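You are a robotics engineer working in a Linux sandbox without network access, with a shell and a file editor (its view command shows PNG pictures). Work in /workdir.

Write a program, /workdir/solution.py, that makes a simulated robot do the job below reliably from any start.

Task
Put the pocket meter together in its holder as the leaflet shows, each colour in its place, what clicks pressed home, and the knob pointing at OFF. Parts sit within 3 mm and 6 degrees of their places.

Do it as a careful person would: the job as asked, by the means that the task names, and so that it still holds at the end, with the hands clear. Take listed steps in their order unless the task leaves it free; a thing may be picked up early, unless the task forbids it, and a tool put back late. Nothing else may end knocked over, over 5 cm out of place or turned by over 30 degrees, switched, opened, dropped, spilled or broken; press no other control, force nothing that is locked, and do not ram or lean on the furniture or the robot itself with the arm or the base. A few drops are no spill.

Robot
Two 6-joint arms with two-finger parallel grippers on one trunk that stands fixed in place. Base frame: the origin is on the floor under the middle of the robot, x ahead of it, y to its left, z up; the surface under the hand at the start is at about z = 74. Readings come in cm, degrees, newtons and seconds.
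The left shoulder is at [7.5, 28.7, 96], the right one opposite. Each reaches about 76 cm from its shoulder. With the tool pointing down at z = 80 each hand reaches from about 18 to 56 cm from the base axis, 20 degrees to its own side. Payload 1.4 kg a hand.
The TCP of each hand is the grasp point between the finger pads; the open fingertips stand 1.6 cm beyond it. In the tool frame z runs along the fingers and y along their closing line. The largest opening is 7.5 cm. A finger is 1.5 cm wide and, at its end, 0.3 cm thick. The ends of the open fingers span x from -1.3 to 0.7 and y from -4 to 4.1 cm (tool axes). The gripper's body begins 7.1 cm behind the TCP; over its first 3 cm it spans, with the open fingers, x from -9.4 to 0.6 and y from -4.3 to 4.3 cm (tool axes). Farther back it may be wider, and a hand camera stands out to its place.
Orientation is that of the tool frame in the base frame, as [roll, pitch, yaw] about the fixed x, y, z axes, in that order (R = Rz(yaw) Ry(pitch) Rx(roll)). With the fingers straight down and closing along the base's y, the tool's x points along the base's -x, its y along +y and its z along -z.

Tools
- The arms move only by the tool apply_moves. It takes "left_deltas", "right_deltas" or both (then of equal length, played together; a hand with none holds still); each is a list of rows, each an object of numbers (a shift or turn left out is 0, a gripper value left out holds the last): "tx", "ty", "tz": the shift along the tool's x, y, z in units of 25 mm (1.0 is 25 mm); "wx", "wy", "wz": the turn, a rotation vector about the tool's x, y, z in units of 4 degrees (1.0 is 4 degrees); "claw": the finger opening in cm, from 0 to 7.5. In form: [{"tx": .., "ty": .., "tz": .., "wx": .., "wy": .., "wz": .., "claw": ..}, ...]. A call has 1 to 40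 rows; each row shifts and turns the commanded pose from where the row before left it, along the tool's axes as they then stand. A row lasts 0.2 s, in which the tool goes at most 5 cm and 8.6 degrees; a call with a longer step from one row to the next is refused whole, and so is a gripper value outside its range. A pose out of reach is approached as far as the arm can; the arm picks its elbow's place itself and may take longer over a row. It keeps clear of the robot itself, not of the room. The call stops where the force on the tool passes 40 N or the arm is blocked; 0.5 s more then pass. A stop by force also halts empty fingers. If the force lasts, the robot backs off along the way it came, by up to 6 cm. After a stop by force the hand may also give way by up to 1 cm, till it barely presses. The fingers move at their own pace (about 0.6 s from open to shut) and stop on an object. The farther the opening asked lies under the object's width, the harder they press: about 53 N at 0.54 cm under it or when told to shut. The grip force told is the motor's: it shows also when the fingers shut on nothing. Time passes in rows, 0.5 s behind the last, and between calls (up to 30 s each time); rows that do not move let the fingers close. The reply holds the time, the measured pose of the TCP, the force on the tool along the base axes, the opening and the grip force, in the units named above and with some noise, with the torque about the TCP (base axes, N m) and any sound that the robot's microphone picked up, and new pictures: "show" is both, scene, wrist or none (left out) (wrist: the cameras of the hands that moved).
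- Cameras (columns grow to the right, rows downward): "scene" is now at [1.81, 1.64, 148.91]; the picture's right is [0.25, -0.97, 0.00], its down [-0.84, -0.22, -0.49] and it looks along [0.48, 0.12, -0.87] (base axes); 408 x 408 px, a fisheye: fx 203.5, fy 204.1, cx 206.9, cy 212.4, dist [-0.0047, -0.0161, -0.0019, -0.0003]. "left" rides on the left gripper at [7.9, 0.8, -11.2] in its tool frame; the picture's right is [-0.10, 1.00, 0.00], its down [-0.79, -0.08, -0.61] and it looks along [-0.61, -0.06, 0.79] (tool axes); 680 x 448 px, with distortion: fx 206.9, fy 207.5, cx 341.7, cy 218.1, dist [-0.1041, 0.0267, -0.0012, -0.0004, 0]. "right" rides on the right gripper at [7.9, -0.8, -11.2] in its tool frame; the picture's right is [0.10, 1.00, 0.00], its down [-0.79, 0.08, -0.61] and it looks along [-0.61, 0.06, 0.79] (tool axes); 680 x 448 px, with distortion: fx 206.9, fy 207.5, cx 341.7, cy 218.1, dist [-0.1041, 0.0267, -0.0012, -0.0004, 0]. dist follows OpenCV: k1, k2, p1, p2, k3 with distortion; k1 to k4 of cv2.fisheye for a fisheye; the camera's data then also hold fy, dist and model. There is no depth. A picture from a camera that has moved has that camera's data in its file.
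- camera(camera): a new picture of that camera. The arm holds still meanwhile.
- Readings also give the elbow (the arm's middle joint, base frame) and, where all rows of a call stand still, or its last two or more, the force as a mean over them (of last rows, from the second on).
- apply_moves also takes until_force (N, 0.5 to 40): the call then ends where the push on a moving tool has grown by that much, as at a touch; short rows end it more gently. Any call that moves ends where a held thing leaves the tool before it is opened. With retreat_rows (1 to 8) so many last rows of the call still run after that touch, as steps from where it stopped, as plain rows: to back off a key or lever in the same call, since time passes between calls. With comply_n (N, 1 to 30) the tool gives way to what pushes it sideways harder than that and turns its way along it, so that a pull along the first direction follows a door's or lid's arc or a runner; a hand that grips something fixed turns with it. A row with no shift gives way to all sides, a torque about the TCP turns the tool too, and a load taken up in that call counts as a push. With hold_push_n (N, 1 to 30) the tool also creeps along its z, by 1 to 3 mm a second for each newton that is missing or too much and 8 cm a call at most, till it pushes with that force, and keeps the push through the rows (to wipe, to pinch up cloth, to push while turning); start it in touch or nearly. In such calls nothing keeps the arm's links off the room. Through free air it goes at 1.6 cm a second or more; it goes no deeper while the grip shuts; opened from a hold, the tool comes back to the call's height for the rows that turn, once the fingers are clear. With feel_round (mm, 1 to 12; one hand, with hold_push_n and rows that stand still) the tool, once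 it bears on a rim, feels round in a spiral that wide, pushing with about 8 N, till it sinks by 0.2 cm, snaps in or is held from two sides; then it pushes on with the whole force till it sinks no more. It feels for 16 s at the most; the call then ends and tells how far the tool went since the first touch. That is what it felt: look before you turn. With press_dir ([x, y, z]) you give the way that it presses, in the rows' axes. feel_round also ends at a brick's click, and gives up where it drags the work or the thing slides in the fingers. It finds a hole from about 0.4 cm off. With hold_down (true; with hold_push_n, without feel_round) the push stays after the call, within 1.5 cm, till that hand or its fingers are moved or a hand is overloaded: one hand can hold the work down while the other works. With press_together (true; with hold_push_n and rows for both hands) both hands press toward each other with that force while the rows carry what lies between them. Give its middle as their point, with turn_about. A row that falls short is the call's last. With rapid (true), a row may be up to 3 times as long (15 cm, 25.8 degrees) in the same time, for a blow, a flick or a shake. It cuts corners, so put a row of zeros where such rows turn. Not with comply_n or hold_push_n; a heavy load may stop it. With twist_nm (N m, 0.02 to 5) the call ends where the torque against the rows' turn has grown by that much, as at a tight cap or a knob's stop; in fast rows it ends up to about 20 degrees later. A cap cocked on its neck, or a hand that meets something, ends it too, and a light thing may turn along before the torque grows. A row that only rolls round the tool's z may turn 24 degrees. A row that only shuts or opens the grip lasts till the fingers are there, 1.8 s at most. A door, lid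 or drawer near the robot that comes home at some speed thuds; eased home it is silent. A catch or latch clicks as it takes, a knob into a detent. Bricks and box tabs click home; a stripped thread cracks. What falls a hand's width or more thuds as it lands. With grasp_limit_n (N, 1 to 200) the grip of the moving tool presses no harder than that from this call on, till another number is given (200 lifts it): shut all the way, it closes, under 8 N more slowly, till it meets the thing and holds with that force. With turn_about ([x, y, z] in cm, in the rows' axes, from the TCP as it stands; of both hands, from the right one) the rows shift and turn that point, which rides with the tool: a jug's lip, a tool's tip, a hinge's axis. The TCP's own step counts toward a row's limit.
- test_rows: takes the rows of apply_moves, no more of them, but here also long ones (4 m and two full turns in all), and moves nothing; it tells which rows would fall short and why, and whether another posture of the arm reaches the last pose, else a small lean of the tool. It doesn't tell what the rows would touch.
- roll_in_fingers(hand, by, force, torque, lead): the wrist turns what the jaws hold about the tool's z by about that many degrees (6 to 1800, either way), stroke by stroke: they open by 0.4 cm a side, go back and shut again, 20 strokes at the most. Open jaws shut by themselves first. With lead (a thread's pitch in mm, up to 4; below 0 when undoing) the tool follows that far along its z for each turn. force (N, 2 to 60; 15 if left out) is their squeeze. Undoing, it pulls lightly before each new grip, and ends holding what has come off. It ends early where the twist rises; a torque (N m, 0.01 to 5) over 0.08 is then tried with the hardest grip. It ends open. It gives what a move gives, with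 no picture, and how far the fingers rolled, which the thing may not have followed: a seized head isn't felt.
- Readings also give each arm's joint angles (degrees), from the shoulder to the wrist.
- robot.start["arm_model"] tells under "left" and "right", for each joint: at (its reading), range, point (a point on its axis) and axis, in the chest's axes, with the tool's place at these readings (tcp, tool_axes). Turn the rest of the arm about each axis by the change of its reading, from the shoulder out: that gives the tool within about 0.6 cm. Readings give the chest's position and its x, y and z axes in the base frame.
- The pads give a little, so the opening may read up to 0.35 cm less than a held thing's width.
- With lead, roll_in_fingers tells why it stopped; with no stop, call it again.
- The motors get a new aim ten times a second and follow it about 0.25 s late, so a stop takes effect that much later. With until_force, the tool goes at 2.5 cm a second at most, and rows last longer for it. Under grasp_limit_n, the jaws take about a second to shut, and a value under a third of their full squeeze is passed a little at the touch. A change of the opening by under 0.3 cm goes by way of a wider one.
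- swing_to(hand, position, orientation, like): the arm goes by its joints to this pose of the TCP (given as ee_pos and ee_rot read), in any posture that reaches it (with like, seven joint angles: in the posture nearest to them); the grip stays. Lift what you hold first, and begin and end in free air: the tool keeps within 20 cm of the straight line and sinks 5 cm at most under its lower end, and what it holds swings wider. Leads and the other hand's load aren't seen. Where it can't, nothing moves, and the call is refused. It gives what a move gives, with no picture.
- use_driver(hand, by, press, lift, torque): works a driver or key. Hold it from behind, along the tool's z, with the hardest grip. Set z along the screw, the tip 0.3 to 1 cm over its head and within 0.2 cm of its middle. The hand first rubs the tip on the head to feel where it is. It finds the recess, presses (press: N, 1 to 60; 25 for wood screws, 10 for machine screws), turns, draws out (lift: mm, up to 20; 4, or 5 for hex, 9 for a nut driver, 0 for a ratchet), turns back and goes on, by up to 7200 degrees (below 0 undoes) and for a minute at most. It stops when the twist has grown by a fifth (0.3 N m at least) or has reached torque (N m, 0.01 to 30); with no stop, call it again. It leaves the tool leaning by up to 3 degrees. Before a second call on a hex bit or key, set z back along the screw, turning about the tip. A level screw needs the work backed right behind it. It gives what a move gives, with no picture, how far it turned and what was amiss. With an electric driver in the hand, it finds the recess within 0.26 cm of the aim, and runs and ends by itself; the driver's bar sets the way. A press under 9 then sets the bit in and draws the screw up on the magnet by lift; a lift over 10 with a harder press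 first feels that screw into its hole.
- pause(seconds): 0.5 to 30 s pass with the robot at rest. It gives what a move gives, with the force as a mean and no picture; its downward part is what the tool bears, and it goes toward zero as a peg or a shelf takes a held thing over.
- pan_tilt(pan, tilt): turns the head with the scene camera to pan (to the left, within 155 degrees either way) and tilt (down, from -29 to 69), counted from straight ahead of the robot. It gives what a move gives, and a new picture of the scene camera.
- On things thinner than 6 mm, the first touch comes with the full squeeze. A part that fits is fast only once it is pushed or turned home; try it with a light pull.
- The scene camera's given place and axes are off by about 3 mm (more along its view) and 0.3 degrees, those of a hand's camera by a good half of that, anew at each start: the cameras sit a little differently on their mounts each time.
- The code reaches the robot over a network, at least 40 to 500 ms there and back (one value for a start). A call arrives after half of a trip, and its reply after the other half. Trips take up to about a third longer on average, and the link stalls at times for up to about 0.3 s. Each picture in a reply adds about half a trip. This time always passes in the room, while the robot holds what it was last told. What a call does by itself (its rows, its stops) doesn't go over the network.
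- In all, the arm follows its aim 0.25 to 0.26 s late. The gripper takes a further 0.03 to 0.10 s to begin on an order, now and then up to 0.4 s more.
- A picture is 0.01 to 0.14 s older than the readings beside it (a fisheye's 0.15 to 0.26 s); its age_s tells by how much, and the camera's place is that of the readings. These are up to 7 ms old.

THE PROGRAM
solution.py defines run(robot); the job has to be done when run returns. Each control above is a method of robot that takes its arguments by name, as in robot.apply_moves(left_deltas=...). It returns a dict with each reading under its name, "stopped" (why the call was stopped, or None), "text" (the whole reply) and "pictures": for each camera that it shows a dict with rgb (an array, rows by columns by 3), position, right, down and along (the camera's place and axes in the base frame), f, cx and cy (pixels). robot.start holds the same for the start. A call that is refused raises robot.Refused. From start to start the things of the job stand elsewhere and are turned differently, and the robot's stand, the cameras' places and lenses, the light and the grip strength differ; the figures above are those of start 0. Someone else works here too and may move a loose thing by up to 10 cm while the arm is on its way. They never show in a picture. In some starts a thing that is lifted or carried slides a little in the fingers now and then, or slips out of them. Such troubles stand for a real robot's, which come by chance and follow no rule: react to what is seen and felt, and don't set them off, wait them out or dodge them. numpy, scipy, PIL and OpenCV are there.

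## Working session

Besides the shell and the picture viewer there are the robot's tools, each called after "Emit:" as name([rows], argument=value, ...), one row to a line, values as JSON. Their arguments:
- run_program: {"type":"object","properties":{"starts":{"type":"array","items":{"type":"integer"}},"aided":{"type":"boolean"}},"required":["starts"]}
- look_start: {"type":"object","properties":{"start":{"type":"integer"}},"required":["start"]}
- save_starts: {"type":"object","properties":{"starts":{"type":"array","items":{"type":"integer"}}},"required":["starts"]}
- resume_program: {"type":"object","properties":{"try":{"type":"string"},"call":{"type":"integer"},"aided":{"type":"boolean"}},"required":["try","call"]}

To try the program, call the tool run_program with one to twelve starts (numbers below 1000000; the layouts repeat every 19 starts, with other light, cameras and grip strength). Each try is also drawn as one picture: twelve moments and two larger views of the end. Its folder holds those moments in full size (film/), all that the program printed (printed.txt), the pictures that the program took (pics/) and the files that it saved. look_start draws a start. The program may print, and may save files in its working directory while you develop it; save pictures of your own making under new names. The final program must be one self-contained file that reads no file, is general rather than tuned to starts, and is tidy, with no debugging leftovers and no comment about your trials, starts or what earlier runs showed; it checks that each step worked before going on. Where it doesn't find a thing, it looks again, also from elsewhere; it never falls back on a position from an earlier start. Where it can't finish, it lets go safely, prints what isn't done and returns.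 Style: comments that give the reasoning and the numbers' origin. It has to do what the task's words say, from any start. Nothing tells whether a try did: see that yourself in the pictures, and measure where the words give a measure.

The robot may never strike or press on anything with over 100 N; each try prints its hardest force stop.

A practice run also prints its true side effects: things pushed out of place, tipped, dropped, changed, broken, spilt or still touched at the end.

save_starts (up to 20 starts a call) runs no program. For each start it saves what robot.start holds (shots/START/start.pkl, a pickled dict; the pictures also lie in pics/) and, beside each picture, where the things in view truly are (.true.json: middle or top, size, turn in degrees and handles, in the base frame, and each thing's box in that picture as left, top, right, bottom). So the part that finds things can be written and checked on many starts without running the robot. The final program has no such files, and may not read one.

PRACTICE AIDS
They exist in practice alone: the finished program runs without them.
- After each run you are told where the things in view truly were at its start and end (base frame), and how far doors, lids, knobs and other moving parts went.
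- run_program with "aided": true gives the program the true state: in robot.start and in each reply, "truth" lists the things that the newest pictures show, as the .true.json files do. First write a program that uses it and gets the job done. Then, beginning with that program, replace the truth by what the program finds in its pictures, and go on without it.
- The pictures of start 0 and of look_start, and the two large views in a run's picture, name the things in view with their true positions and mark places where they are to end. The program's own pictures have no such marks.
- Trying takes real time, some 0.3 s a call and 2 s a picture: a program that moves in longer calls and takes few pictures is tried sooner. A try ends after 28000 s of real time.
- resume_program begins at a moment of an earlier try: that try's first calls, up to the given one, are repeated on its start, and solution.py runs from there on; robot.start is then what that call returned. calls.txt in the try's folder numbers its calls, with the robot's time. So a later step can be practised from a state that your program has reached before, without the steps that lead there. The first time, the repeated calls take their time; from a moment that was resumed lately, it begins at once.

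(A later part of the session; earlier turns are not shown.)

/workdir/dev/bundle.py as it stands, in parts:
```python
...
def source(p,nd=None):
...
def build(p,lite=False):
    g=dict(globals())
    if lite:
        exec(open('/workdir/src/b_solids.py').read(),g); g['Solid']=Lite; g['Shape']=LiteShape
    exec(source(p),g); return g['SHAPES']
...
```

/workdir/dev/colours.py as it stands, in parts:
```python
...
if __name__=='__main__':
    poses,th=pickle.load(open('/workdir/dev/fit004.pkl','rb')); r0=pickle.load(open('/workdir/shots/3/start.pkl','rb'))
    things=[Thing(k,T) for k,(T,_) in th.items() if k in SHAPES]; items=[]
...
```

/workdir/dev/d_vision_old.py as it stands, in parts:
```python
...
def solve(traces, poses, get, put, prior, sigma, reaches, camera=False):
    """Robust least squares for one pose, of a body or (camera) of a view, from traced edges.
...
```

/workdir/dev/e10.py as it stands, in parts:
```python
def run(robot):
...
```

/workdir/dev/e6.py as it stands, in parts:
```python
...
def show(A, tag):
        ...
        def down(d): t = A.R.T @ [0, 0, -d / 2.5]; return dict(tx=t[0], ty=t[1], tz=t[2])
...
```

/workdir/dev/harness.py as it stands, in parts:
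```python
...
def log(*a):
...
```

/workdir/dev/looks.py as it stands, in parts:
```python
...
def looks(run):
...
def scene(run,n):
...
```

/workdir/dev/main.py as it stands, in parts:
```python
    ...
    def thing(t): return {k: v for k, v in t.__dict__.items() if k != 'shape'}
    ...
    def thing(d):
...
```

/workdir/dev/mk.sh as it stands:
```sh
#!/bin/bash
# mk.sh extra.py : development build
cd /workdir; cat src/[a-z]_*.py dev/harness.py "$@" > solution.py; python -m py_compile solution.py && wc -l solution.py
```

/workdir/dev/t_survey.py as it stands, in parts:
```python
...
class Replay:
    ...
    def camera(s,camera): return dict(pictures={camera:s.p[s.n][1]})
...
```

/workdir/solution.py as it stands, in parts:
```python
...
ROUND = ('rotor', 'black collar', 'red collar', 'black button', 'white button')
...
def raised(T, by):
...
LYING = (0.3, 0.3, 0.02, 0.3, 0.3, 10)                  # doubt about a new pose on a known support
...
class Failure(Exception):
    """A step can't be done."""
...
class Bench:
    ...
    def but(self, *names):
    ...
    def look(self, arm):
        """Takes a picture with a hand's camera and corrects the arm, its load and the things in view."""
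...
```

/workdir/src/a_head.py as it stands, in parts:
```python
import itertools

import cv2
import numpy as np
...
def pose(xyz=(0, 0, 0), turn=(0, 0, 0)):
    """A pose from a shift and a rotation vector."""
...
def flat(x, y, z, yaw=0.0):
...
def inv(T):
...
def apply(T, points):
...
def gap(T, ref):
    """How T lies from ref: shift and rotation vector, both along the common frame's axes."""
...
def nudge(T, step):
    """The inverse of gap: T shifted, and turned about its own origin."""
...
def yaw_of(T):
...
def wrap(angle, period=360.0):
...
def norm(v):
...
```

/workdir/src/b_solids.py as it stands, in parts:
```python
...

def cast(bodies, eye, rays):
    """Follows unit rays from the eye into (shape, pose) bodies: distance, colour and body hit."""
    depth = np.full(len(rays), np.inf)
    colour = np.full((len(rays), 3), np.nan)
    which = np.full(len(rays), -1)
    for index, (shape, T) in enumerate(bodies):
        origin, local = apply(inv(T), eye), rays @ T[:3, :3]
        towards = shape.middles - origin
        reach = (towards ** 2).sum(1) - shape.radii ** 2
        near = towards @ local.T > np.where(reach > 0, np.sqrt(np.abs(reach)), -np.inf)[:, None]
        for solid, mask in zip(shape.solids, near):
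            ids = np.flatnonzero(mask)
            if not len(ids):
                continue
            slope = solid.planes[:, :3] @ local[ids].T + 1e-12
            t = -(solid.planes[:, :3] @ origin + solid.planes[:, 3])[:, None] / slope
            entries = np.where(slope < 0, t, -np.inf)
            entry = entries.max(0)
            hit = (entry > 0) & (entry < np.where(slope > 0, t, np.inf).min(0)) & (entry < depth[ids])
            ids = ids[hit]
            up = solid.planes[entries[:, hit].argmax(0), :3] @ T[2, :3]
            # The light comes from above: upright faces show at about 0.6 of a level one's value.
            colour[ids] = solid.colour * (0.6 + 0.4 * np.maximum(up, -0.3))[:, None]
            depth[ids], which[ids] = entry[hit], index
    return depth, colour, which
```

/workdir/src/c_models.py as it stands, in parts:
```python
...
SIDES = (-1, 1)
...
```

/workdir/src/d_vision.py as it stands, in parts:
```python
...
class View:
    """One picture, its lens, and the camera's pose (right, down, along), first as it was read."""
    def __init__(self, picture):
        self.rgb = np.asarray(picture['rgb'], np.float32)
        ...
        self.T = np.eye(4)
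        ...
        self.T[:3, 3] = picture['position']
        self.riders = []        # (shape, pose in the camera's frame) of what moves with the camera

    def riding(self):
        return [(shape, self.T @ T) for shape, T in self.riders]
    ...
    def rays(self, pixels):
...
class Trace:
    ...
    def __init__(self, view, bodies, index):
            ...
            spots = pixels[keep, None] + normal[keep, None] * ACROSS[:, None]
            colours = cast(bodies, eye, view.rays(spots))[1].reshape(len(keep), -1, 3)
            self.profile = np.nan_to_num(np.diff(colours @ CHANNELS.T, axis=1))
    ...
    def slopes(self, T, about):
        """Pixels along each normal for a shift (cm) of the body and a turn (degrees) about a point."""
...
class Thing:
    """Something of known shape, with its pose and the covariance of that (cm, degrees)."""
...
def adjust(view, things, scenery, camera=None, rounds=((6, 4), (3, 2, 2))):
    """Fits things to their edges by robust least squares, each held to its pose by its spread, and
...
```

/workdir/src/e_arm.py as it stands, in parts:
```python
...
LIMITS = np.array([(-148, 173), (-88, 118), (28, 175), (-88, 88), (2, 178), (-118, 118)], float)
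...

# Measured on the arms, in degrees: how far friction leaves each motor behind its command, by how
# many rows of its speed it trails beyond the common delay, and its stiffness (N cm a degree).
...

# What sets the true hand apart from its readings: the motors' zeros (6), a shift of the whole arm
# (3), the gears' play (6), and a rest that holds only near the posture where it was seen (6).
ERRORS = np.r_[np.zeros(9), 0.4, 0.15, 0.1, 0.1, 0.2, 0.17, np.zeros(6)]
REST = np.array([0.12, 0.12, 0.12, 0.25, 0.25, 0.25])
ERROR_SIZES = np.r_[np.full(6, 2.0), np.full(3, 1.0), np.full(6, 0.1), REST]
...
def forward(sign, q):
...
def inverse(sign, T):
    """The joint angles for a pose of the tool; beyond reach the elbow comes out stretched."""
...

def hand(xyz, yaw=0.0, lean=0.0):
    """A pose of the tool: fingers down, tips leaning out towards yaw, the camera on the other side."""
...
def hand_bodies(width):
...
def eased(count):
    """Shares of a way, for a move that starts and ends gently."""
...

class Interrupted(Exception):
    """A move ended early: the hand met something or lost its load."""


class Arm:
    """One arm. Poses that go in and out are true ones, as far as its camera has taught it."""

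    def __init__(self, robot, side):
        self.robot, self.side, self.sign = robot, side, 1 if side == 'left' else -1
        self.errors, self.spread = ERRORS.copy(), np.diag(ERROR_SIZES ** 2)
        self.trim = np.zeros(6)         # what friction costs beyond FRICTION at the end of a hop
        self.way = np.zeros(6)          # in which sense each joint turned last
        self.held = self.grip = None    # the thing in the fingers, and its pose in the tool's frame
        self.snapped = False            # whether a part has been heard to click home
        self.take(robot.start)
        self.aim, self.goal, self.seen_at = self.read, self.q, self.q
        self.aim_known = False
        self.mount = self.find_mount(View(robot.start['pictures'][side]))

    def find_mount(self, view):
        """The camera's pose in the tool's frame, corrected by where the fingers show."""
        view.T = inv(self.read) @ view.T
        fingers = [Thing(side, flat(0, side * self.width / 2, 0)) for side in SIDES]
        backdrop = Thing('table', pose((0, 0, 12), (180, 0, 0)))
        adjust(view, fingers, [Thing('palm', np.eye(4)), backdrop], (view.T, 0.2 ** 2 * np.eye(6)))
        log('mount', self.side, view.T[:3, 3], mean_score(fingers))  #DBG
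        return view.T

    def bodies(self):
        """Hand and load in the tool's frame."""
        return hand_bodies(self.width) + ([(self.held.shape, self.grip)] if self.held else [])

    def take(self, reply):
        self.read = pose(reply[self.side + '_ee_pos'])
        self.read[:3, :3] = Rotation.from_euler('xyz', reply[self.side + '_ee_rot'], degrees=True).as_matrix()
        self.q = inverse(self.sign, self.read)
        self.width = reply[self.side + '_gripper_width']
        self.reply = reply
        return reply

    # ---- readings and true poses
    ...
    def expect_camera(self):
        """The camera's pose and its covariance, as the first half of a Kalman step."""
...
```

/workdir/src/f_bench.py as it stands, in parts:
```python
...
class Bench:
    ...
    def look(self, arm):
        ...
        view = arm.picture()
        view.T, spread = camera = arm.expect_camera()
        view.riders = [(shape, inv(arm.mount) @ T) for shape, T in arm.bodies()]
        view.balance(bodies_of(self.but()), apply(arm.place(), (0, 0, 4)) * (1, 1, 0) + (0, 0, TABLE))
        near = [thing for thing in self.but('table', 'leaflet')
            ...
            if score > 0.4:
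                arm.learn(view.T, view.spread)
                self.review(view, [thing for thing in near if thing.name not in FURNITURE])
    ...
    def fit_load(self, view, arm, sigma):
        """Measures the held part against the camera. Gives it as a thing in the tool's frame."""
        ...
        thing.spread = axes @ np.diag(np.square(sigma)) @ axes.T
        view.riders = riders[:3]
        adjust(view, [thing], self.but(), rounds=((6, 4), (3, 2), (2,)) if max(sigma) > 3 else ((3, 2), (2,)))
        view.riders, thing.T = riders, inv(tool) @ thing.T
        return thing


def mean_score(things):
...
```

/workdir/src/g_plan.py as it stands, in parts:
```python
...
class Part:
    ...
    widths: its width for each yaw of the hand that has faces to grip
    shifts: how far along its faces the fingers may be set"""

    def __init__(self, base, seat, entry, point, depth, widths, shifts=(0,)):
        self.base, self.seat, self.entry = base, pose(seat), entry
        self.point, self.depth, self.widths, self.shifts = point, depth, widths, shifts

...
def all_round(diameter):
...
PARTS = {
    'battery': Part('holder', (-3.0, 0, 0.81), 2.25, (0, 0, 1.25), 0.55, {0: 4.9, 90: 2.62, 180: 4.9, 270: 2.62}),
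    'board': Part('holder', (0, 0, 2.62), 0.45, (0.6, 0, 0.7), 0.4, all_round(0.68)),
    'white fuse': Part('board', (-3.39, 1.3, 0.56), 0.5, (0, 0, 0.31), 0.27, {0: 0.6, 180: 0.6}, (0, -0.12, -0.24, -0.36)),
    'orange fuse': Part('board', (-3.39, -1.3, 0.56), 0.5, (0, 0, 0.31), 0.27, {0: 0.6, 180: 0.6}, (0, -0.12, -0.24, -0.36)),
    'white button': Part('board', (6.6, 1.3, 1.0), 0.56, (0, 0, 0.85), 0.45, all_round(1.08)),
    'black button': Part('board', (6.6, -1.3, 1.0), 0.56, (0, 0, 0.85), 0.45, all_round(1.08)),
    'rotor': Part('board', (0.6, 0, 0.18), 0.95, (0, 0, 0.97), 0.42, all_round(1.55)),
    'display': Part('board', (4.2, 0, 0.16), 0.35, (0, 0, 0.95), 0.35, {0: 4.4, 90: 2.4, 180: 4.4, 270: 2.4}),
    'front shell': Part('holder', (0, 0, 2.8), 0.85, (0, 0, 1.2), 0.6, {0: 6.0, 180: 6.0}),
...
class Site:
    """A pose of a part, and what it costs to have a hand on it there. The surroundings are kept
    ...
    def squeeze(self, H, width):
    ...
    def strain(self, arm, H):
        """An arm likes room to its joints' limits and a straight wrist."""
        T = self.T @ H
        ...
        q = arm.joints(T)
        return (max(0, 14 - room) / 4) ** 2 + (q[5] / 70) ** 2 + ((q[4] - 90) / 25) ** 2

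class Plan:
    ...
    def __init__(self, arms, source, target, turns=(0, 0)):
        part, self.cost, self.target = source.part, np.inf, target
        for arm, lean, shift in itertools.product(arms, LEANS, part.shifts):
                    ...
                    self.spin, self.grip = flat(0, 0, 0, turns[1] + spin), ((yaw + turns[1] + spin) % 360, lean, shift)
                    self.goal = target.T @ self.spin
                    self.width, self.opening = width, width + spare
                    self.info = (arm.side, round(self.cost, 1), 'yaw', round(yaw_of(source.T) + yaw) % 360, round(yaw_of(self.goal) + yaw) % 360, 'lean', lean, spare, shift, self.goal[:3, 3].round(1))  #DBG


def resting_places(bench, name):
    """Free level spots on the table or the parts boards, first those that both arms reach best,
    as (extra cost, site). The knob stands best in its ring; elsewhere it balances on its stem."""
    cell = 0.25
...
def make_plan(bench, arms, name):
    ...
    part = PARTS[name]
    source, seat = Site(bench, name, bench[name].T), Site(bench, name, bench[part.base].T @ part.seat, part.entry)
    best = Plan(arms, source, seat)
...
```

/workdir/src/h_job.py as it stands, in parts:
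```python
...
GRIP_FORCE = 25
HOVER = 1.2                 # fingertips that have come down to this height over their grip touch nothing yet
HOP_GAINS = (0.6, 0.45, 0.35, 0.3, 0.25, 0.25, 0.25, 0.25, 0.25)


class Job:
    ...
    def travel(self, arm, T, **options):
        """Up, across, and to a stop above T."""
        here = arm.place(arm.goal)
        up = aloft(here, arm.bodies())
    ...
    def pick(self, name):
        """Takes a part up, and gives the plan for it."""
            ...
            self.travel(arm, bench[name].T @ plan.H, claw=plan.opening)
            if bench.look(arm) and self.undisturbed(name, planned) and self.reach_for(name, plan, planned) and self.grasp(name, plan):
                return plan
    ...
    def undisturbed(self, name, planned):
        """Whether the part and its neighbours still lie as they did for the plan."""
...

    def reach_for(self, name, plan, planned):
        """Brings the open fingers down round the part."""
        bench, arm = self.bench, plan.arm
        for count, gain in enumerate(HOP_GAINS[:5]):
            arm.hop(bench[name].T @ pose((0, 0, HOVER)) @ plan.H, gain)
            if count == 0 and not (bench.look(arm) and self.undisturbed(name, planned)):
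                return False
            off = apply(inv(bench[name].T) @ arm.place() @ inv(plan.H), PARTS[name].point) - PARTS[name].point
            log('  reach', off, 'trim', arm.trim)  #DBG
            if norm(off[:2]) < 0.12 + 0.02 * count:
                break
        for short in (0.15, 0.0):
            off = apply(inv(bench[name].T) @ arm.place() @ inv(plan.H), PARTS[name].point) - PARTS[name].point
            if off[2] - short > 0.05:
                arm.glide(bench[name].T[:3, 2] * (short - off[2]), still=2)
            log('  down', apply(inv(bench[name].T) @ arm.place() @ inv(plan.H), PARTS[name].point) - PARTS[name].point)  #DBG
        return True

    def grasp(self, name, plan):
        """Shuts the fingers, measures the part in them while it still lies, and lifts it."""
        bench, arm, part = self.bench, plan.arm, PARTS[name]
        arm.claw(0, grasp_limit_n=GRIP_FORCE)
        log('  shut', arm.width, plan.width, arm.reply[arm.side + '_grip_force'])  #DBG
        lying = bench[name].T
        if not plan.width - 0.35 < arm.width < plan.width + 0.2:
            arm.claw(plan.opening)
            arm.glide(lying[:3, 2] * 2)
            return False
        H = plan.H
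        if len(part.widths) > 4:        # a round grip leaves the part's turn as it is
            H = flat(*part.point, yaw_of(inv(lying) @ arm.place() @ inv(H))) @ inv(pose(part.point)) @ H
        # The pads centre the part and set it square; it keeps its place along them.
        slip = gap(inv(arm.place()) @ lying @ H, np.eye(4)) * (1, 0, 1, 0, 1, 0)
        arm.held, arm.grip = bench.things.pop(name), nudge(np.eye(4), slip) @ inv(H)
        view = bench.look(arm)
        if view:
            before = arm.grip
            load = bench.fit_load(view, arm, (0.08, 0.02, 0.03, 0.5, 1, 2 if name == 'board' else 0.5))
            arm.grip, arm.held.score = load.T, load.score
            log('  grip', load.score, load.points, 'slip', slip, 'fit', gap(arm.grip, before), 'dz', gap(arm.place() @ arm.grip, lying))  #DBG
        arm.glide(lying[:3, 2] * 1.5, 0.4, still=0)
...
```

```bash
cd /workdir; export OMP_NUM_THREADS=1 OPENBLAS_NUM_THREADS=1; python - <<'E'
import re,pickle
r=pickle.load(open('/workdir/shots/3/start.pkl','rb')); p=r['pictures']['left']; print({k:(v.tolist() if hasattr(v,'tolist') else v) for k,v in p.items() if k!='rgb'})
s=open('src/e_arm.py').read()
head=s[:s.index('# Measured on the arms')]
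mid=s[s.index('# What sets the true hand apart'):s.index('class Interrupted')]
new=head+'''# Measured on the arms, for each joint. A motor stays where it is while its command lies within
# FRICTION (degrees) of SAG from it. Once it slides, it comes to rest SCATTER from where it should.
FRICTION = np.array([0.4, 1.55, 0.9, 0.7, 0.75, 0.7])
SAG = np.array([0, -0.27, -0.25, 0.15, 0, 0])
SCATTER = np.array([0.1, 0.15, 0.3, 0.2, 0.1, 0.1])
TRAILING = np.array([0, 0, 0, 0.7, 0.7, 0.7])       # rows of its speed that it trails beyond the common delay
STIFFNESS = np.array([140, 140, 140, 17.5, 17.5, 17.5])     # N cm a degree
LIFT, PITCH, YAW, ROLL = 1, 3, 4, 5
ONLY_LIFT = np.eye(6)[LIFT]

'''+mid.replace('''def hand(xyz''','''def slopes(function, x):
    """How a pose changes with each of the numbers that it depends on."""
    T = function(x)
    return np.array([gap(function(x + 0.01 * e), T) / 0.01 for e in np.eye(len(x))]).T


def hand(xyz''')+'''class Interrupted(Exception):
    """A move ended early: the hand met something or lost its load."""


class Arm:
    """One arm. Poses that go in and out are true ones, as far as its camera has taught it.
    Joint angles that go in and out are those beyond the gears' play."""

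    def __init__(self, robot, side):
        self.robot, self.side, self.sign = robot, side, 1 if side == 'left' else -1
        self.errors, self.spread = ERRORS.copy(), np.diag(ERROR_SIZES ** 2)
        self.sag, self.drag = SAG.copy(), np.zeros(6)       # drag: friction beyond what was expected
        self.way = np.zeros(6)          # where each gear stands in its play, from -1 to 1
        self.held = self.grip = None    # the thing in the fingers, and its pose in the tool's frame
        self.snapped = False            # whether the last thing heard was a part clicking home
        self.take(robot.start)
        self.aim, self.seen_at = forward(self.sign, self.motors), self.motors
        view = View(robot.start['pictures'][side])
        self.told_mount = inv(self.aim) @ view.T
        self.mount = self.find_mount(view)

    def find_mount(self, view):
        """The camera's pose in the tool's frame, corrected by where the fingers show."""
        view.T = self.told_mount
        fingers = [Thing(side, flat(0, side * self.width / 2, 0)) for side in SIDES]
        backdrop = Thing('table', pose((0, 0, 12), (180, 0, 0)))
        adjust(view, fingers, [Thing('palm', np.eye(4)), backdrop], (view.T, 0.2 ** 2 * np.eye(6)))
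        log('mount', self.side, view.T[:3, 3], mean_score(fingers))  #DBG
        return view.T

    def bodies(self):
        """Hand and load in the tool's frame."""
        return hand_bodies(self.width) + ([(self.held.shape, self.grip)] if self.held else [])

    # ---- readings and true poses

    def take(self, reply):
        """Notes a reply. The joint angles are rounded to 0.1 degrees, so the tool's place refines them."""
        self.listen(reply)
        q = np.delete(reply[self.side + '_joint angles'], 2)
        weighted = 5 * slopes(lambda q: forward(self.sign, q), q)[:3]
        miss = 5 * (reply[self.side + '_ee_pos'] - forward(self.sign, q)[:3, 3])
        self.motors = q + np.linalg.solve(weighted.T @ weighted + np.eye(6), weighted.T @ miss)
        self.width = reply[self.side + '_gripper_width']
        self.reply = reply  #DBG

    def listen(self, reply):
        for sound in re.findall('snap|pop', reply.get('heard', '')):
            self.snapped = sound == 'snap'

    def angles(self):
        return self.motors - self.errors[9:15] * self.way

    def fade(self, q):
        return np.exp(-0.5 * (norm(q - self.seen_at) / 20) ** 2)

    def place(self, q=None, errors=None):
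        """The tool's true pose, now or at other joint angles."""
        errors = self.errors if errors is None else errors
        q = self.motors - errors[9:15] * self.way if q is None else q
        return nudge(pose(errors[6:9]) @ forward(self.sign, q + errors[:6]), errors[15:] * self.fade(q))

    def load(self):
        return self.place() @ self.grip

    def joints(self, T):
        """The joint angles at which the tool truly has the pose T."""
        T = pose(-self.errors[6:9]) @ T
        rest = self.errors[15:] * self.fade(inverse(self.sign, T) - self.errors[:6])
        return inverse(self.sign, nudge(T, -rest)) - self.errors[:6]

    def room(self, T):
        """Degrees left to the nearest joint limit. None are left where camera or gripper would come
        near the space that the robot keeps free round its stand (x < 19, z < 89 as read)."""
        q = self.joints(T)
        x, _, z = apply(forward(self.sign, q), [self.mount[:3, 3], (-9.4, 4.3, -7.1), (-9.4, -4.3, -7.1)]).T
        return min((q - LIMITS[:, 0]).min(), (LIMITS[:, 1] - q).min()) if ((x > 20.5) | (z > 90.5)).all() else -1.0

    def picture(self):
        """A picture, the camera's expected pose and its covariance: the first half of a Kalman step."""
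        reply = self.robot.camera(camera=self.side)
        self.listen(reply)
        view = View(reply['pictures'][self.side])
        before = self.motors  #DBG
        self.motors = inverse(self.sign, view.T @ inv(self.told_mount))
        if np.abs(before - self.motors).max() > 0.1: log('    crept', self.motors - before)  #DBG
        keep = np.r_[np.ones(15), np.full(6, self.fade(self.angles()))]
        self.errors, self.spread = self.errors * keep, self.spread * np.outer(keep, keep)
        self.spread[15:, 15:] += np.diag(REST ** 2 * (1.1 - keep[15:] ** 2))
        self.seen_at = self.angles()
        self.effect = slopes(lambda errors: self.place(errors=errors) @ self.mount, self.errors)
        view.T, view.spread = self.place() @ self.mount, self.effect @ self.spread @ self.effect.T
        view.riders = [(shape, inv(self.mount) @ T) for shape, T in self.bodies()]
        return view

    def learn(self, view):
        """The second half: takes in where the picture puts the camera."""
        expected = self.effect @ self.spread @ self.effect.T
        gain = self.spread @ self.effect.T @ np.linalg.inv(expected)
        for _ in range(2):
            self.errors = self.errors + gain @ gap(view.T, self.place() @ self.mount)
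        self.spread = self.spread - gain @ (expected - view.spread) @ gain.T

    # ---- moving

    def send(self, commands, claw=None, **options):
        """Commands the motors through angles, one set a row, or more rows where a step is too long."""
        rows = []
        for aim in [forward(self.sign, q) for q in commands] or [self.aim]:
            step = gap(aim, self.aim)
            count = int(max(norm(step[:3]) / 4.8, norm(step[3:]) / 8.3)) + 1
            for _ in range(count):
                local = np.r_[step[:3] @ self.aim[:3, :3] / 2.5, step[3:] @ self.aim[:3, :3] / 4] / count
                rows.append(dict(zip(('tx', 'ty', 'tz', 'wx', 'wy', 'wz'), map(float, local.round(6)))))
                self.aim = nudge(self.aim, step / count)
        if claw is not None:
            rows[0]['claw'] = float(np.clip(claw, 0, 7.5))
        for first in range(0, len(rows), 40):
            reply = self.robot.apply_moves(**{self.side + '_deltas': rows[first:first + 40]}, **options)
            self.take(reply)
            if reply['stopped']:
                self.aim = forward(self.sign, self.motors)      # a stop sets the command to the reading
                raise Interrupted(reply['stopped'])

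    def swing(self, T):
        """Through free air by the robot's own planner; this also tells the command anew."""
        q, before = self.joints(T), self.motors
        aim = forward(self.sign, q)
        angles = Rotation.from_matrix(aim[:3, :3]).as_euler('xyz', degrees=True)
        self.take(self.robot.swing_to(hand=self.side, position=aim[:3, 3].tolist(), orientation=angles.tolist(),
                                      like=np.insert(q, 2, 0).tolist()))
        self.aim, self.way = aim, np.clip(self.way + (self.motors - before) / 0.2, -1, 1)

    def friction(self):
        """The shoulder's friction grows with the load that it bears."""
        return FRICTION + self.drag + 0.96 * (np.sin(np.radians(self.motors[LIFT])) - 0.7) * ONLY_LIFT

    def follow(self, path, learn=True, **options):
        """Takes the joints through a list of angles. One that is to turn is commanded ahead by its
        friction. All others, and all at the end, get the command at which friction holds them best."""
        before, last, play = self.motors, self.angles(), np.maximum(self.errors[9:15], 0.05)
        sense, commands = np.zeros(6), []
        for q in path + path[-1:] * 2:
            step, last = q - last, q
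            sense = np.clip(sense + step / 0.05, -1, 1)
            motors = q + self.errors[9:15] * (sense + self.way * (1 - np.abs(sense)))
            commands.append(motors + self.sag + sense * self.friction() + TRAILING * step)
        self.send(commands + [motors + self.sag], **options)
        far = np.ptp([before] + path, axis=0) > 1.5
        self.way = np.where(far, sense, np.clip(self.way + np.abs(sense) * (self.motors - before) / play, -1, 1))
        miss = motors - self.motors
        log('    follow', self.side, len(commands), 'step', motors - before, 'miss', miss, 'sag', self.sag, 'drag', self.drag)  #DBG
        if learn:
            stuck = ~far & (np.abs(self.motors - before) < 0.05)      # it lacked more than it shows
            lack = np.clip(miss + stuck * sense * SCATTER, -0.8, 0.8) * (np.abs(sense) == 1)
            self.sag, self.drag = self.sag + 0.2 * lack, self.drag + 0.12 * lack * sense

    def line(self, start, end, pace):
        """Joint angles along a straight way, at most `pace` cm a row. The hand turns about the
        upright in the sense that the wrist's range allows, so that a level load stays level."""
        q0, q1 = self.joints(start), self.joints(end)
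        between = [forward(self.sign, q0 + s * (q1 - q0)) for s in np.linspace(0, 1, 7)]
        yaw = sum(yaw_of(b @ inv(a)) for a, b in zip(between, between[1:]))
        yaw += wrap(yaw_of(end @ inv(start)) - yaw)
        step = gap(nudge(end, np.array([0, 0, 0, 0, 0, -yaw])), start)
        count = int(1.6 * max(norm(step[:3]) / pace, np.hypot(norm(step[3:]), yaw) / (2 * pace))) + 1
        return [self.joints(nudge(nudge(start, s * step), np.array([0, 0, 0, 0, 0, s * yaw]))) for s in eased(count)]

    def through(self, poses, pace=4.0, **options):
        """Straight from pose to pose. A joint that would turn by less than it scatters is left alone."""
        q = self.angles()
        path = [q for a, b in zip([self.place()] + poses, poses) for q in self.line(a, b, pace)]
        needed = np.ptp([q] + path, axis=0) > 1.5 * SCATTER
        self.follow([np.where(needed, angles, q) for angles in path], **options)

    def turns_to(self, T, frame, heading):
        """The turns of shoulder and wrist that bring a frame on the tool to T's place and, if it is
        off by more than `heading` degrees, to its yaw. The elbow, which scatters most, has no part."""
        q = self.angles()
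        J, miss = slopes(lambda q: self.place(q) @ frame, q), gap(T, self.place() @ frame)
        rows, joints = [0, 1, 2, 5], [LIFT, PITCH, YAW, ROLL]
        count = 4 if abs(miss[5]) > heading else 3
        turns = np.zeros(6)
        turns[joints[:count]] = np.linalg.solve(J[np.ix_(rows[:count], joints[:count])], miss[rows[:count]])
        return turns, np.abs(turns) * np.linalg.norm(J[:3], axis=0)

    def trim(self, T, frame, within, heading, rise=np.inf):
        """Pulses single joints, each till what it can put right is under `within` cm (the shoulder:
        under `rise`). The others stay put meanwhile. Tells whether anything had to move."""
        for count in range(10):
            turns, shifts = self.turns_to(T, frame, heading)
            limits = np.array([np.inf, rise, np.inf, within, within, 0]) * (1 + 0.1 * count)
            log('   trim', turns, shifts)  #DBG
            if not (shifts > limits).any():
                break
            self.follow([self.angles() + turns * (shifts > limits)])
        return count > 0

    def press(self, about, force, joints=1):
        """Commands joints beyond the angles `about` by what it takes to push straight down."""
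        push = -force * slopes(self.place, about)[2] / np.radians(1) / STIFFNESS * joints
        start = inverse(self.sign, self.aim)
        end = about + self.errors[9:15] * self.way + self.sag + push + np.clip(push / 0.1, -1, 1) * self.friction()
        count = int(np.abs(end - start).max() / 0.6) + 1
        self.send([start + min(k / count, 1) * (end - start) for k in range(1, count + 3)])

    def ease(self):
        """Takes most of a push off, but stops well short of a pull."""
        self.send([self.motors + self.sag - 0.5 * self.friction() * ONLY_LIFT])

    def claw(self, width, **options):
        self.send([], width, **options)
'''
open('src/e_arm.py','w').write(new)
s=open('src/a_head.py').read().replace('import itertools\n','import itertools\nimport re\n'); open('src/a_head.py','w').write(s)
E
```

```text
{'position': [21.55, 17.04, 112.49], 'right': [0.1043, 0.9945, -0.014], 'down': [0.7873, -0.074, 0.6121], 'along': [0.6076, -0.0749, -0.7906], 'f': 206.9, 'cx': 341.7, 'cy': 218.1, 'fy': 207.5, 'dist': [-0.1041, 0.0267, -0.0012, -0.0004, 0.0], 'model': 'radial', 'age_s': 0.094}
```

```bash
cd /workdir; export OMP_NUM_THREADS=1 OPENBLAS_NUM_THREADS=1; python - <<'E'
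def sub(path, a, b, count=1):
    s=open(path).read(); assert a in s, (path, a[:60]); open(path,'w').write(s.replace(a,b,count))
# arm
sub('src/e_arm.py','def follow(self, path, learn=True, **options):','def follow(self, path, free=True, **options):')
sub('src/e_arm.py','''friction. All others, and all at the end, get the command at which friction holds them best."""''','''friction. The others get the command at which friction holds them best, and so do all at the
        end of a move through free air; what that move is missed by is made good in later ones."""''')
sub('src/e_arm.py','self.send(commands + [motors + self.sag], **options)','self.send(commands + [motors + self.sag] * free, **options)')
sub('src/e_arm.py','        if learn:\n','        if free:\n')
s=open('src/e_arm.py').read()
a,b=s.index('    def press(self'),s.index('    def ease(self')
s=s[:a]+'''    def push(self, about, force):
        """How far beyond the angles `about` the motors must be commanded to push straight down."""
        return -force * slopes(self.place, about)[2] / np.radians(1) / STIFFNESS

    def sink(self, T, entry, force):
        """Lowers the load to T and pushes lightly. Till the load is past `entry` the shoulder turns alone,
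        which can't scatter it sideways; then the wrist keeps its way straight. Gives the angles at T."""
        q = self.angles()
        J = slopes(lambda q: self.place(q) @ self.grip, q)[:3]
        inside = q + ONLY_LIFT * (T[2, 3] + max(entry - 0.15, 0) - self.load()[2, 3]) / J[2, LIFT]
        home = inside.copy()
        home[[LIFT, PITCH]] += np.linalg.lstsq(J[:, [LIFT, PITCH]], gap(T, self.place(inside) @ self.grip)[:3], rcond=None)[0]
        stops = [q, inside, home, home + self.push(home, force) * ONLY_LIFT]
        self.follow([q for a, b in zip(stops, stops[1:]) for q in np.linspace(a, b, int(abs(b - a)[LIFT] / 0.3) + 2)[1:]], False)
        return home

    def press(self, about, force):
        push, start = self.push(about, force), inverse(self.sign, self.aim)
        end = about + self.errors[9:15] * self.way + self.sag + push + np.clip(push / 0.1, -1, 1) * self.friction()
        self.send(list(np.linspace(start, end, 5)[1:]) + [end] * 2)

'''+s[b:]
open('src/e_arm.py','w').write(s)
# light
sub('src/b_solids.py','def cast(bodies, eye, rays):\n    """Follows unit rays from the eye into (shape, pose) bodies: distance, colour and body hit."""',
 'def cast(bodies, eye, rays, shade=None):\n    """Follows unit rays from the eye into (shape, pose) bodies: distance, colour and body hit.\n    shade tells for points on the first body what share of the light they get at most."""')
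sub('src/b_solids.py','''            colour[ids] = solid.colour * (0.6 + 0.4 * np.maximum(up, -0.3))[:, None]
''','''            light = 0.6 + 0.4 * np.maximum(up, -0.3)
            if shade and index == 0:
                light = np.minimum(light, shade(eye + rays[ids] * entry[hit, None]))
            colour[ids] = solid.colour * light[:, None]
''')
sub('src/d_vision.py',"of what moves with the camera\n","of what moves with the camera\n        self.shade = None\n")
sub('src/d_vision.py',"cast(bodies, eye, view.rays(spots))[1]","cast(bodies, eye, view.rays(spots), view.shade)[1]")
# bench
sub('src/f_bench.py','''        view.T, spread = camera = arm.expect_camera()
        view.riders = [(shape, inv(arm.mount) @ T) for shape, T in arm.bodies()]
''','''        _, spread = camera = view.T, view.spread
''')
sub('src/f_bench.py','arm.learn(view.T, view.spread)','arm.learn(view)')
sub('src/f_bench.py','''        view.riders = riders[:3]
''','''        view.riders = riders[:3]
        # The fingers leave a quarter to a half of the light between them; 3 cm away all is back.
        darkest = min(0.2 + 0.07 * arm.width, 0.45)
        view.shade = lambda points: np.interp(apply(inv(tool), points)[:, 0], (0, 1, 3), (darkest, 0.58, 1))
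''')
sub('src/f_bench.py','view.riders, thing.T = riders, inv(tool) @ thing.T','view.riders, view.shade, thing.T = riders, None, inv(tool) @ thing.T')
E
cat > /tmp/t.py <<'E'
exec(open('/workdir/dev/looks.py').read())
np.set_printoptions(precision=2)
S={}
for run in('015_start20','015_start21','015_start25','015_start26'):
    k=0; last=None
    for n,L in looks(run).items():
        k=k+1 if L['held']==last else 0; last=L['held']
        if not L['held'] or k not in(1,2): continue
        v,b,a,tl=scene(run,n); a.width=L['width']
        t=b.fit_load(v,a,(1e-3,)*6); l=b.fit_load(v,a,(.25,.03,.4,1,6,4))
        S.setdefault(L['held'] if 'b' in L['held'][:7] or 'col' in L['held'] else L['held'].split()[-1],[]).append(np.r_[t.score,l.score,gap(l.T,a.grip)[[0,2,4,5]]])
        if l.score>t.score+.15: print(run[-2:],n,L['held'],S[list(S)[-1]][-1] if 0 else np.r_[t.score,l.score,gap(l.T,a.grip)])
for k,x in S.items(): x=np.array(x); print(k,len(x),'med',np.median(x,0),'min',x[:,0].min().round(2),'sd',x.std(0)[2:])
E
python /tmp/t.py
```

```text
20 111 white fuse [  0.6    0.76  -0.04  -0.    -0.36  -0.02 -11.8   -0.61]
20 184 black button [ 0.27  0.58  0.03 -0.    0.13 -0.07  0.76  0.41]
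20 232 display [ 0.55  0.72 -0.06  0.01 -0.04 -0.15 -1.91 -0.25]
20 282 knob [ 0.64  0.85 -0.18  0.    0.03 -0.27 -9.56 -0.53]
20 284 knob [  0.46   0.63  -0.24  -0.     0.05  -0.11 -11.97  -0.5 ]
21 330 red collar [ 0.52  0.72  0.03 -0.01  0.09 -0.25  6.72  1.04]
25 274 black collar [ 0.34  0.81 -0.2   0.01  0.08  0.05 -1.27  0.28]
26 285 black collar [ 0.64  0.88  0.04 -0.01  0.07 -0.07 10.68  0.49]
26 287 black collar [ 0.48  0.66  0.05 -0.01  0.04 -0.08 10.41 -0.02]
battery 10 med [ 0.64  0.68 -0.02  0.03 -0.02  0.01] min 0.55 sd [0.06 0.09 0.55 0.37]
board 8 med [ 0.69  0.7   0.   -0.02 -0.02  0.12] min 0.6 sd [0.02 0.03 0.25 0.1 ]
fuse 16 med [ 0.6   0.6  -0.06  0.11 -0.03 -1.1 ] min 0.42 sd [0.05 0.18 4.17 1.43]
white button 8 med [ 0.65  0.71 -0.01  0.02 -0.21 -0.04] min 0.55 sd [0.06 0.07 0.98 0.49]
black button 8 med [ 0.78  0.86 -0.1   0.13 -1.29  0.05] min 0.27 sd [0.05 0.05 1.55 0.53]
rotor 8 med [ 0.65  0.67  0.02 -0.05 -0.72 -0.3 ] min 0.54 sd [0.04 0.06 1.26 0.59]
display 8 med [ 0.64  0.74 -0.06  0.07  0.7   0.14] min 0.54 sd [0.03 0.07 1.06 0.26]
shell 8 med [ 0.88  0.89  0.01  0.02  0.14 -0.03] min 0.85 sd [0.01 0.01 0.09 0.02]
knob 8 med [ 0.67  0.74 -0.03  0.04  0.34  0.32] min 0.46 sd [0.08 0.03 4.94 0.62]
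black collar 8 med [ 0.64  0.83 -0.    0.07  8.51 -0.02] min 0.34 sd [0.08 0.04 4.68 0.25]
red collar 8 med [0.65 0.7  0.01 0.05 1.69 0.53] min 0.51 sd [0.06 0.09 3.   0.4 ]
```

```bash
cd /workdir; export OMP_NUM_THREADS=1 OPENBLAS_NUM_THREADS=1; python - <<'E'
def sub(path, a, b, count=1):
    s=open(path).read(); assert a in s, (path, a[:60]); open(path,'w').write(s.replace(a,b,count))
s=open('src/h_job.py').read()
s=s.replace("HOP_GAINS = (0.6, 0.45, 0.35, 0.3, 0.25, 0.25, 0.25, 0.25, 0.25)\n",'''GAP = 0.7                   # degrees of shoulder, about 5 mm, left to go while a part is lined up
# Where to aim beside the seat, try by try, in the tool's axes: the camera is least sure along x.
SEEKING = ((0, 0), (0, 0), (0.09, 0), (-0.09, 0), (0, 0.07), (0, -0.07))
''')
s=s.replace("here = arm.place(arm.goal)","here = arm.place()")
s=s.replace("if bench.look(arm) and self.undisturbed(name, planned) and self.reach_for(name, plan, planned) and self.grasp(name, plan):","if self.reach_for(name, plan, planned) and self.grasp(name, plan):")
a=s.index('    def reach_for(')
s=s[:a]+'''    def reach_for(self, name, plan, planned):
        """Brings the open fingers down round the part."""
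        bench, arm = self.bench, plan.arm
        for height, pace in ((HOVER, 2.0), (0, 0.6)):
            if not (bench.look(arm) and self.undisturbed(name, planned)):
                return False
            arm.through([bench[name].T @ pose((0, 0, height)) @ plan.H], pace)
        T = bench[name].T @ plan.H
        log('  down', gap(arm.place(), T))  #DBG
        if gap(arm.place(), T)[2] > 0.4:        # a finger has landed on something
            return False
        arm.trim(T, np.eye(4), 0.1, 30 if name in ROUND else 2, rise=0.08)
        log('  trimmed', gap(arm.place(), T))  #DBG
        return True

    def grasp(self, name, plan):
        """Shuts the fingers, measures the part in them while it still lies, and lifts it."""
        bench, arm, part = self.bench, plan.arm, PARTS[name]
        arm.claw(0, grasp_limit_n=GRIP_FORCE)
        log('  shut', arm.width, plan.width, arm.reply[arm.side + '_grip_force'])  #DBG
        lying = bench[name].T
        if not plan.width - 0.3 < arm.width < plan.width + 0.2:
            arm.claw(plan.opening)
            return False
        H = plan.H
        if len(part.widths) > 4:        # a round grip leaves the part's turn as it is
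            H = flat(*part.point, yaw_of(inv(lying) @ arm.place() @ inv(H))) @ inv(pose(part.point)) @ H
        # The pads centre the part and set it square; it keeps its place along them.
        slip = gap(inv(arm.place()) @ lying @ H, np.eye(4)) * (1, 0, 1, 0, 1, 0)
        arm.held, arm.grip = bench.things.pop(name), nudge(np.eye(4), slip) @ inv(H)
        view = bench.look(arm)
        if view:
            before = arm.grip  #DBG
            arm.grip = bench.fit_load(view, arm, (0.06, 0.02, 0.03, 0.5, 1, 2 if name == 'board' else 0.5)).T
            log('  grip', 'slip', slip, 'fit', gap(arm.grip, before), 'dz', gap(arm.load(), lying))  #DBG
        arm.through([pose(lying[:3, 2] * 1.5) @ arm.place()], 0.6)
        return True

    # ---- putting it down

    def watch_load(self, plan):
        """Looks at the seat, and whether the part still lies in the fingers as it did."""
        bench, arm = self.bench, plan.arm
        if arm.width < plan.width - 0.3:
            raise Interrupted('the part has left the tool')
        view = bench.look(arm)
        if view:
            # Only a big part shows its tilt well.
            tilt = 6 if arm.held.shape.radius > 1.8 else 1.5
            steady = bench.fit_load(view, arm, (0.02, 0.01, 0.01, 0.2, 0.3, 0.5))
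            slid = bench.fit_load(view, arm, (0.2, 0.02, 0.4, 0.5, tilt, 3))
            log('  load', steady.score, gap(steady.T, arm.grip), slid.score, gap(slid.T, arm.grip), 'SLID' * (slid.score > steady.score + 0.15))  #DBG
            arm.grip = (slid if slid.score > steady.score + 0.15 else steady).T

    def goal(self, name, plan):
        part = PARTS[name]
        return self.bench[part.base].T @ part.seat @ plan.spin if plan.final else plan.goal

    def line_up(self, name, plan, offset):
        """Brings the load to where a turn of the shoulder alone takes it into the mouth of its seat."""
        arm = plan.arm
        heading = 30 if name in ROUND else np.degrees(0.04 / arm.held.shape.radius)
        for _ in range(5):
            mouth = pose(offset) @ raised(self.goal(name, plan), plan.target.entry)
            turns = arm.turns_to(mouth, arm.grip, heading)[0]
            if abs(turns[LIFT] - GAP - 0.1) > 0.5 or np.abs(turns[3:]).max() > 1.5:
                arm.through([arm.place(arm.joints(mouth @ inv(arm.grip)) - GAP * ONLY_LIFT)], 2.0)
            elif not arm.trim(mouth, arm.grip, 0.04 if plan.final else 0.08, heading):
                return
            self.watch_load(plan)

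    def insert(self, name, plan, offset):
        """One try at the seat; tells whether the part went home."""
        arm, part = plan.arm, PARTS[name]
        self.line_up(name, plan, offset)
        goal, arm.snapped = pose(offset) @ self.goal(name, plan), False
        state = lambda tag: log('  ' + tag, gap(arm.load(), goal), arm.reply[arm.side + '_contact_force'], arm.width, arm.snapped)  #DBG
        home = arm.sink(goal, plan.target.entry, 3 if plan.final else 1)
        state('in')  #DBG
        # The arm bends, so that it reads about 0.25 mm too low for each newton.
        height = gap(arm.load(), goal)[2]
        if not plan.final:
            return height < 0.3
        if not part.clicks:
            return height < 0.07
        for force in (7, 12, 17):
            if not arm.snapped and height < min(part.entry - 0.2, 0.8):
                arm.press(home, force)
                state(f'press{force}')  #DBG
        return arm.snapped

    def put(self, name, plan):
        """Takes the held part to its goal and leaves it there. Tells whether it got there."""
        arm = plan.arm
        self.travel(arm, self.goal(name, plan) @ inv(arm.grip))
        for x, y in SEEKING:
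            self.watch_load(plan)
            tool = arm.place()
            if self.insert(name, plan, (x * tool[:3, 0] + y * tool[:3, 1]) * (1, 1, 0)):
                self.release(name, plan)
                return True
            arm.through([raised(arm.place(), self.goal(name, plan)[2, 3] + plan.target.entry + 0.7 - arm.load()[2, 3])], 1.0)
        return False

    def let_go(self, arm):
        """Enters the load as lying where the hand has it."""
        thing, thing.T = arm.held, arm.load()
        arm.held, self.bench.things[thing.name] = None, thing
        thing.spread = np.diag(np.square(LYING))
        return thing

    def release(self, name, plan):
        """Opens as far as the neighbours allow, draws back, and looks whether the part sits."""
        bench, arm = self.bench, plan.arm
        spare = next((s for s in (1.0, 0.7, 0.45) if plan.target.squeeze(PARTS[name].tool(*plan.grip), plan.width + s) <= 3), 0.3)
        arm.ease()
        thing = self.let_go(arm)
        thing.T, thing.seated = self.goal(name, plan), plan.final
        if plan.final:
            thing.spread = np.diag(np.square((0.06, 0.06, 0.06, 0.5, 0.5, 1e-3 if name in ROUND else 1.5)))
        arm.claw(plan.width + spare)
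        arm.through([raised(arm.place(), 1.5), raised(arm.place(), 3.5)], 1.0)
        view = bench.look(arm)
        if plan.final and view:
            seen = Thing(name, thing.T, (0.1, 0.1, 0.3, 4, 4, 2))
            adjust(view, [seen], bench.but(name), rounds=((5, 3), (2, 2)))
            log('SEAT', name, arm.snapped, thing.score, thing.points, gap(thing.T, self.goal(name, plan)), seen.score, gap(seen.T, self.goal(name, plan)))  #DBG
            off = np.linalg.norm(apply(seen.T, seen.shape.points) - apply(self.goal(name, plan), seen.shape.points), axis=1).max()
            if not arm.snapped if PARTS[name].clicks else off > 0.3 and seen.score > thing.score + 0.1:
                log('NOT SEATED', name)  #DBG
                thing.T, thing.spread, thing.seated = seen.T, seen.spread, False

    def fit(self, name):
        """Gets a part home, and starts anew from wherever it is when that goes wrong."""
        plan = None
        for _ in range(10):
            try:
                if not (plan and plan.arm.held):
                    plan = self.pick(name)
                if not self.put(name, plan):
                    log('BACK', name)  #DBG
                    plan.turn_back()
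            except Interrupted as stop:
                log('INTERRUPTED', name, stop)  #DBG
                if self.active.held and 'left the tool' in str(stop):
                    self.let_go(self.active).missed = True
            if name in self.bench.things and self.bench[name].seated:
                return
        raise Failure('it would not go home')
'''
open('src/h_job.py','w').write(s)
sub('src/g_plan.py','''    shifts: how far along its faces the fingers may be set"""

    def __init__(self, base, seat, entry, point, depth, widths, shifts=(0,)):
        self.base, self.seat, self.entry = base, pose(seat), entry
''','''    shifts: how far along its faces the fingers may be set"""

    def __init__(self, base, seat, entry, point, depth, widths, shifts=(0,), clicks=True):
        self.base, self.seat, self.entry, self.clicks = base, pose(seat), entry, clicks
''')
sub('src/g_plan.py',"0.4, all_round(0.68)),","0.4, all_round(0.68), clicks=False),")
sub('src/g_plan.py',"0.42, all_round(1.55)),","0.42, all_round(1.55), clicks=False),")
sub('src/g_plan.py',"0.35, {0: 4.4, 90: 2.4, 180: 4.4, 270: 2.4}),","0.35, {0: 4.4, 90: 2.4, 180: 4.4, 270: 2.4}, clicks=False),")
sub('src/g_plan.py',"(-3.39, 1.3, 0.56), 0.5,","(-3.39, 1.3, 0.56), 0.45,")
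sub('src/g_plan.py',"(-3.39, -1.3, 0.56), 0.5,","(-3.39, -1.3, 0.56), 0.45,")
sub('src/g_plan.py',"part, self.cost, self.target = source.part, np.inf, target","part, self.cost, self.source, self.target = source.part, np.inf, source, target")
sub('src/g_plan.py',"                    self.goal = target.T @ self.spin\n","                    self.goal, self.first_grip = target.T @ self.spin, ((yaw + turns[0]) % 360, lean, shift)\n")
sub('src/g_plan.py','''self.goal[:3, 3].round(1))  #DBG
''','''self.goal[:3, 3].round(1))  #DBG

    def turn_back(self):
        """Makes the place where the part was taken its goal."""
        self.final, self.target, self.grip, self.goal = False, self.source, self.first_grip, self.source.T
''')
sub('src/g_plan.py',"source, seat = Site(bench, name, bench[name].T), Site(","source, seat = Site(bench, name, bench[name].T, 0.7), Site(")
sub('src/g_plan.py',"return (max(0, 14 - room) / 4) ** 2 + (q[5] / 70) ** 2 + ((q[4] - 90) / 25) ** 2","return (max(0, 14 - room) / 4) ** 2 + (max(0, 65 - q[2]) / 15) ** 2 + (q[5] / 70) ** 2 + ((q[4] - 90) / 25) ** 2")
sub('src/g_plan.py',"An arm likes room to its joints' limits and a straight wrist.","An arm likes room to its joints' limits, a bent elbow and a straight wrist.")
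E
grep -n "arm.goal\|\.read\b\|arm\.q\b" src/*.py; echo '{}' > dev/cfg.json; bash dev/mk.sh dev/main.py; python -m pyflakes solution.py 2>/dev/null | head
```

```text
1630 solution.py
```

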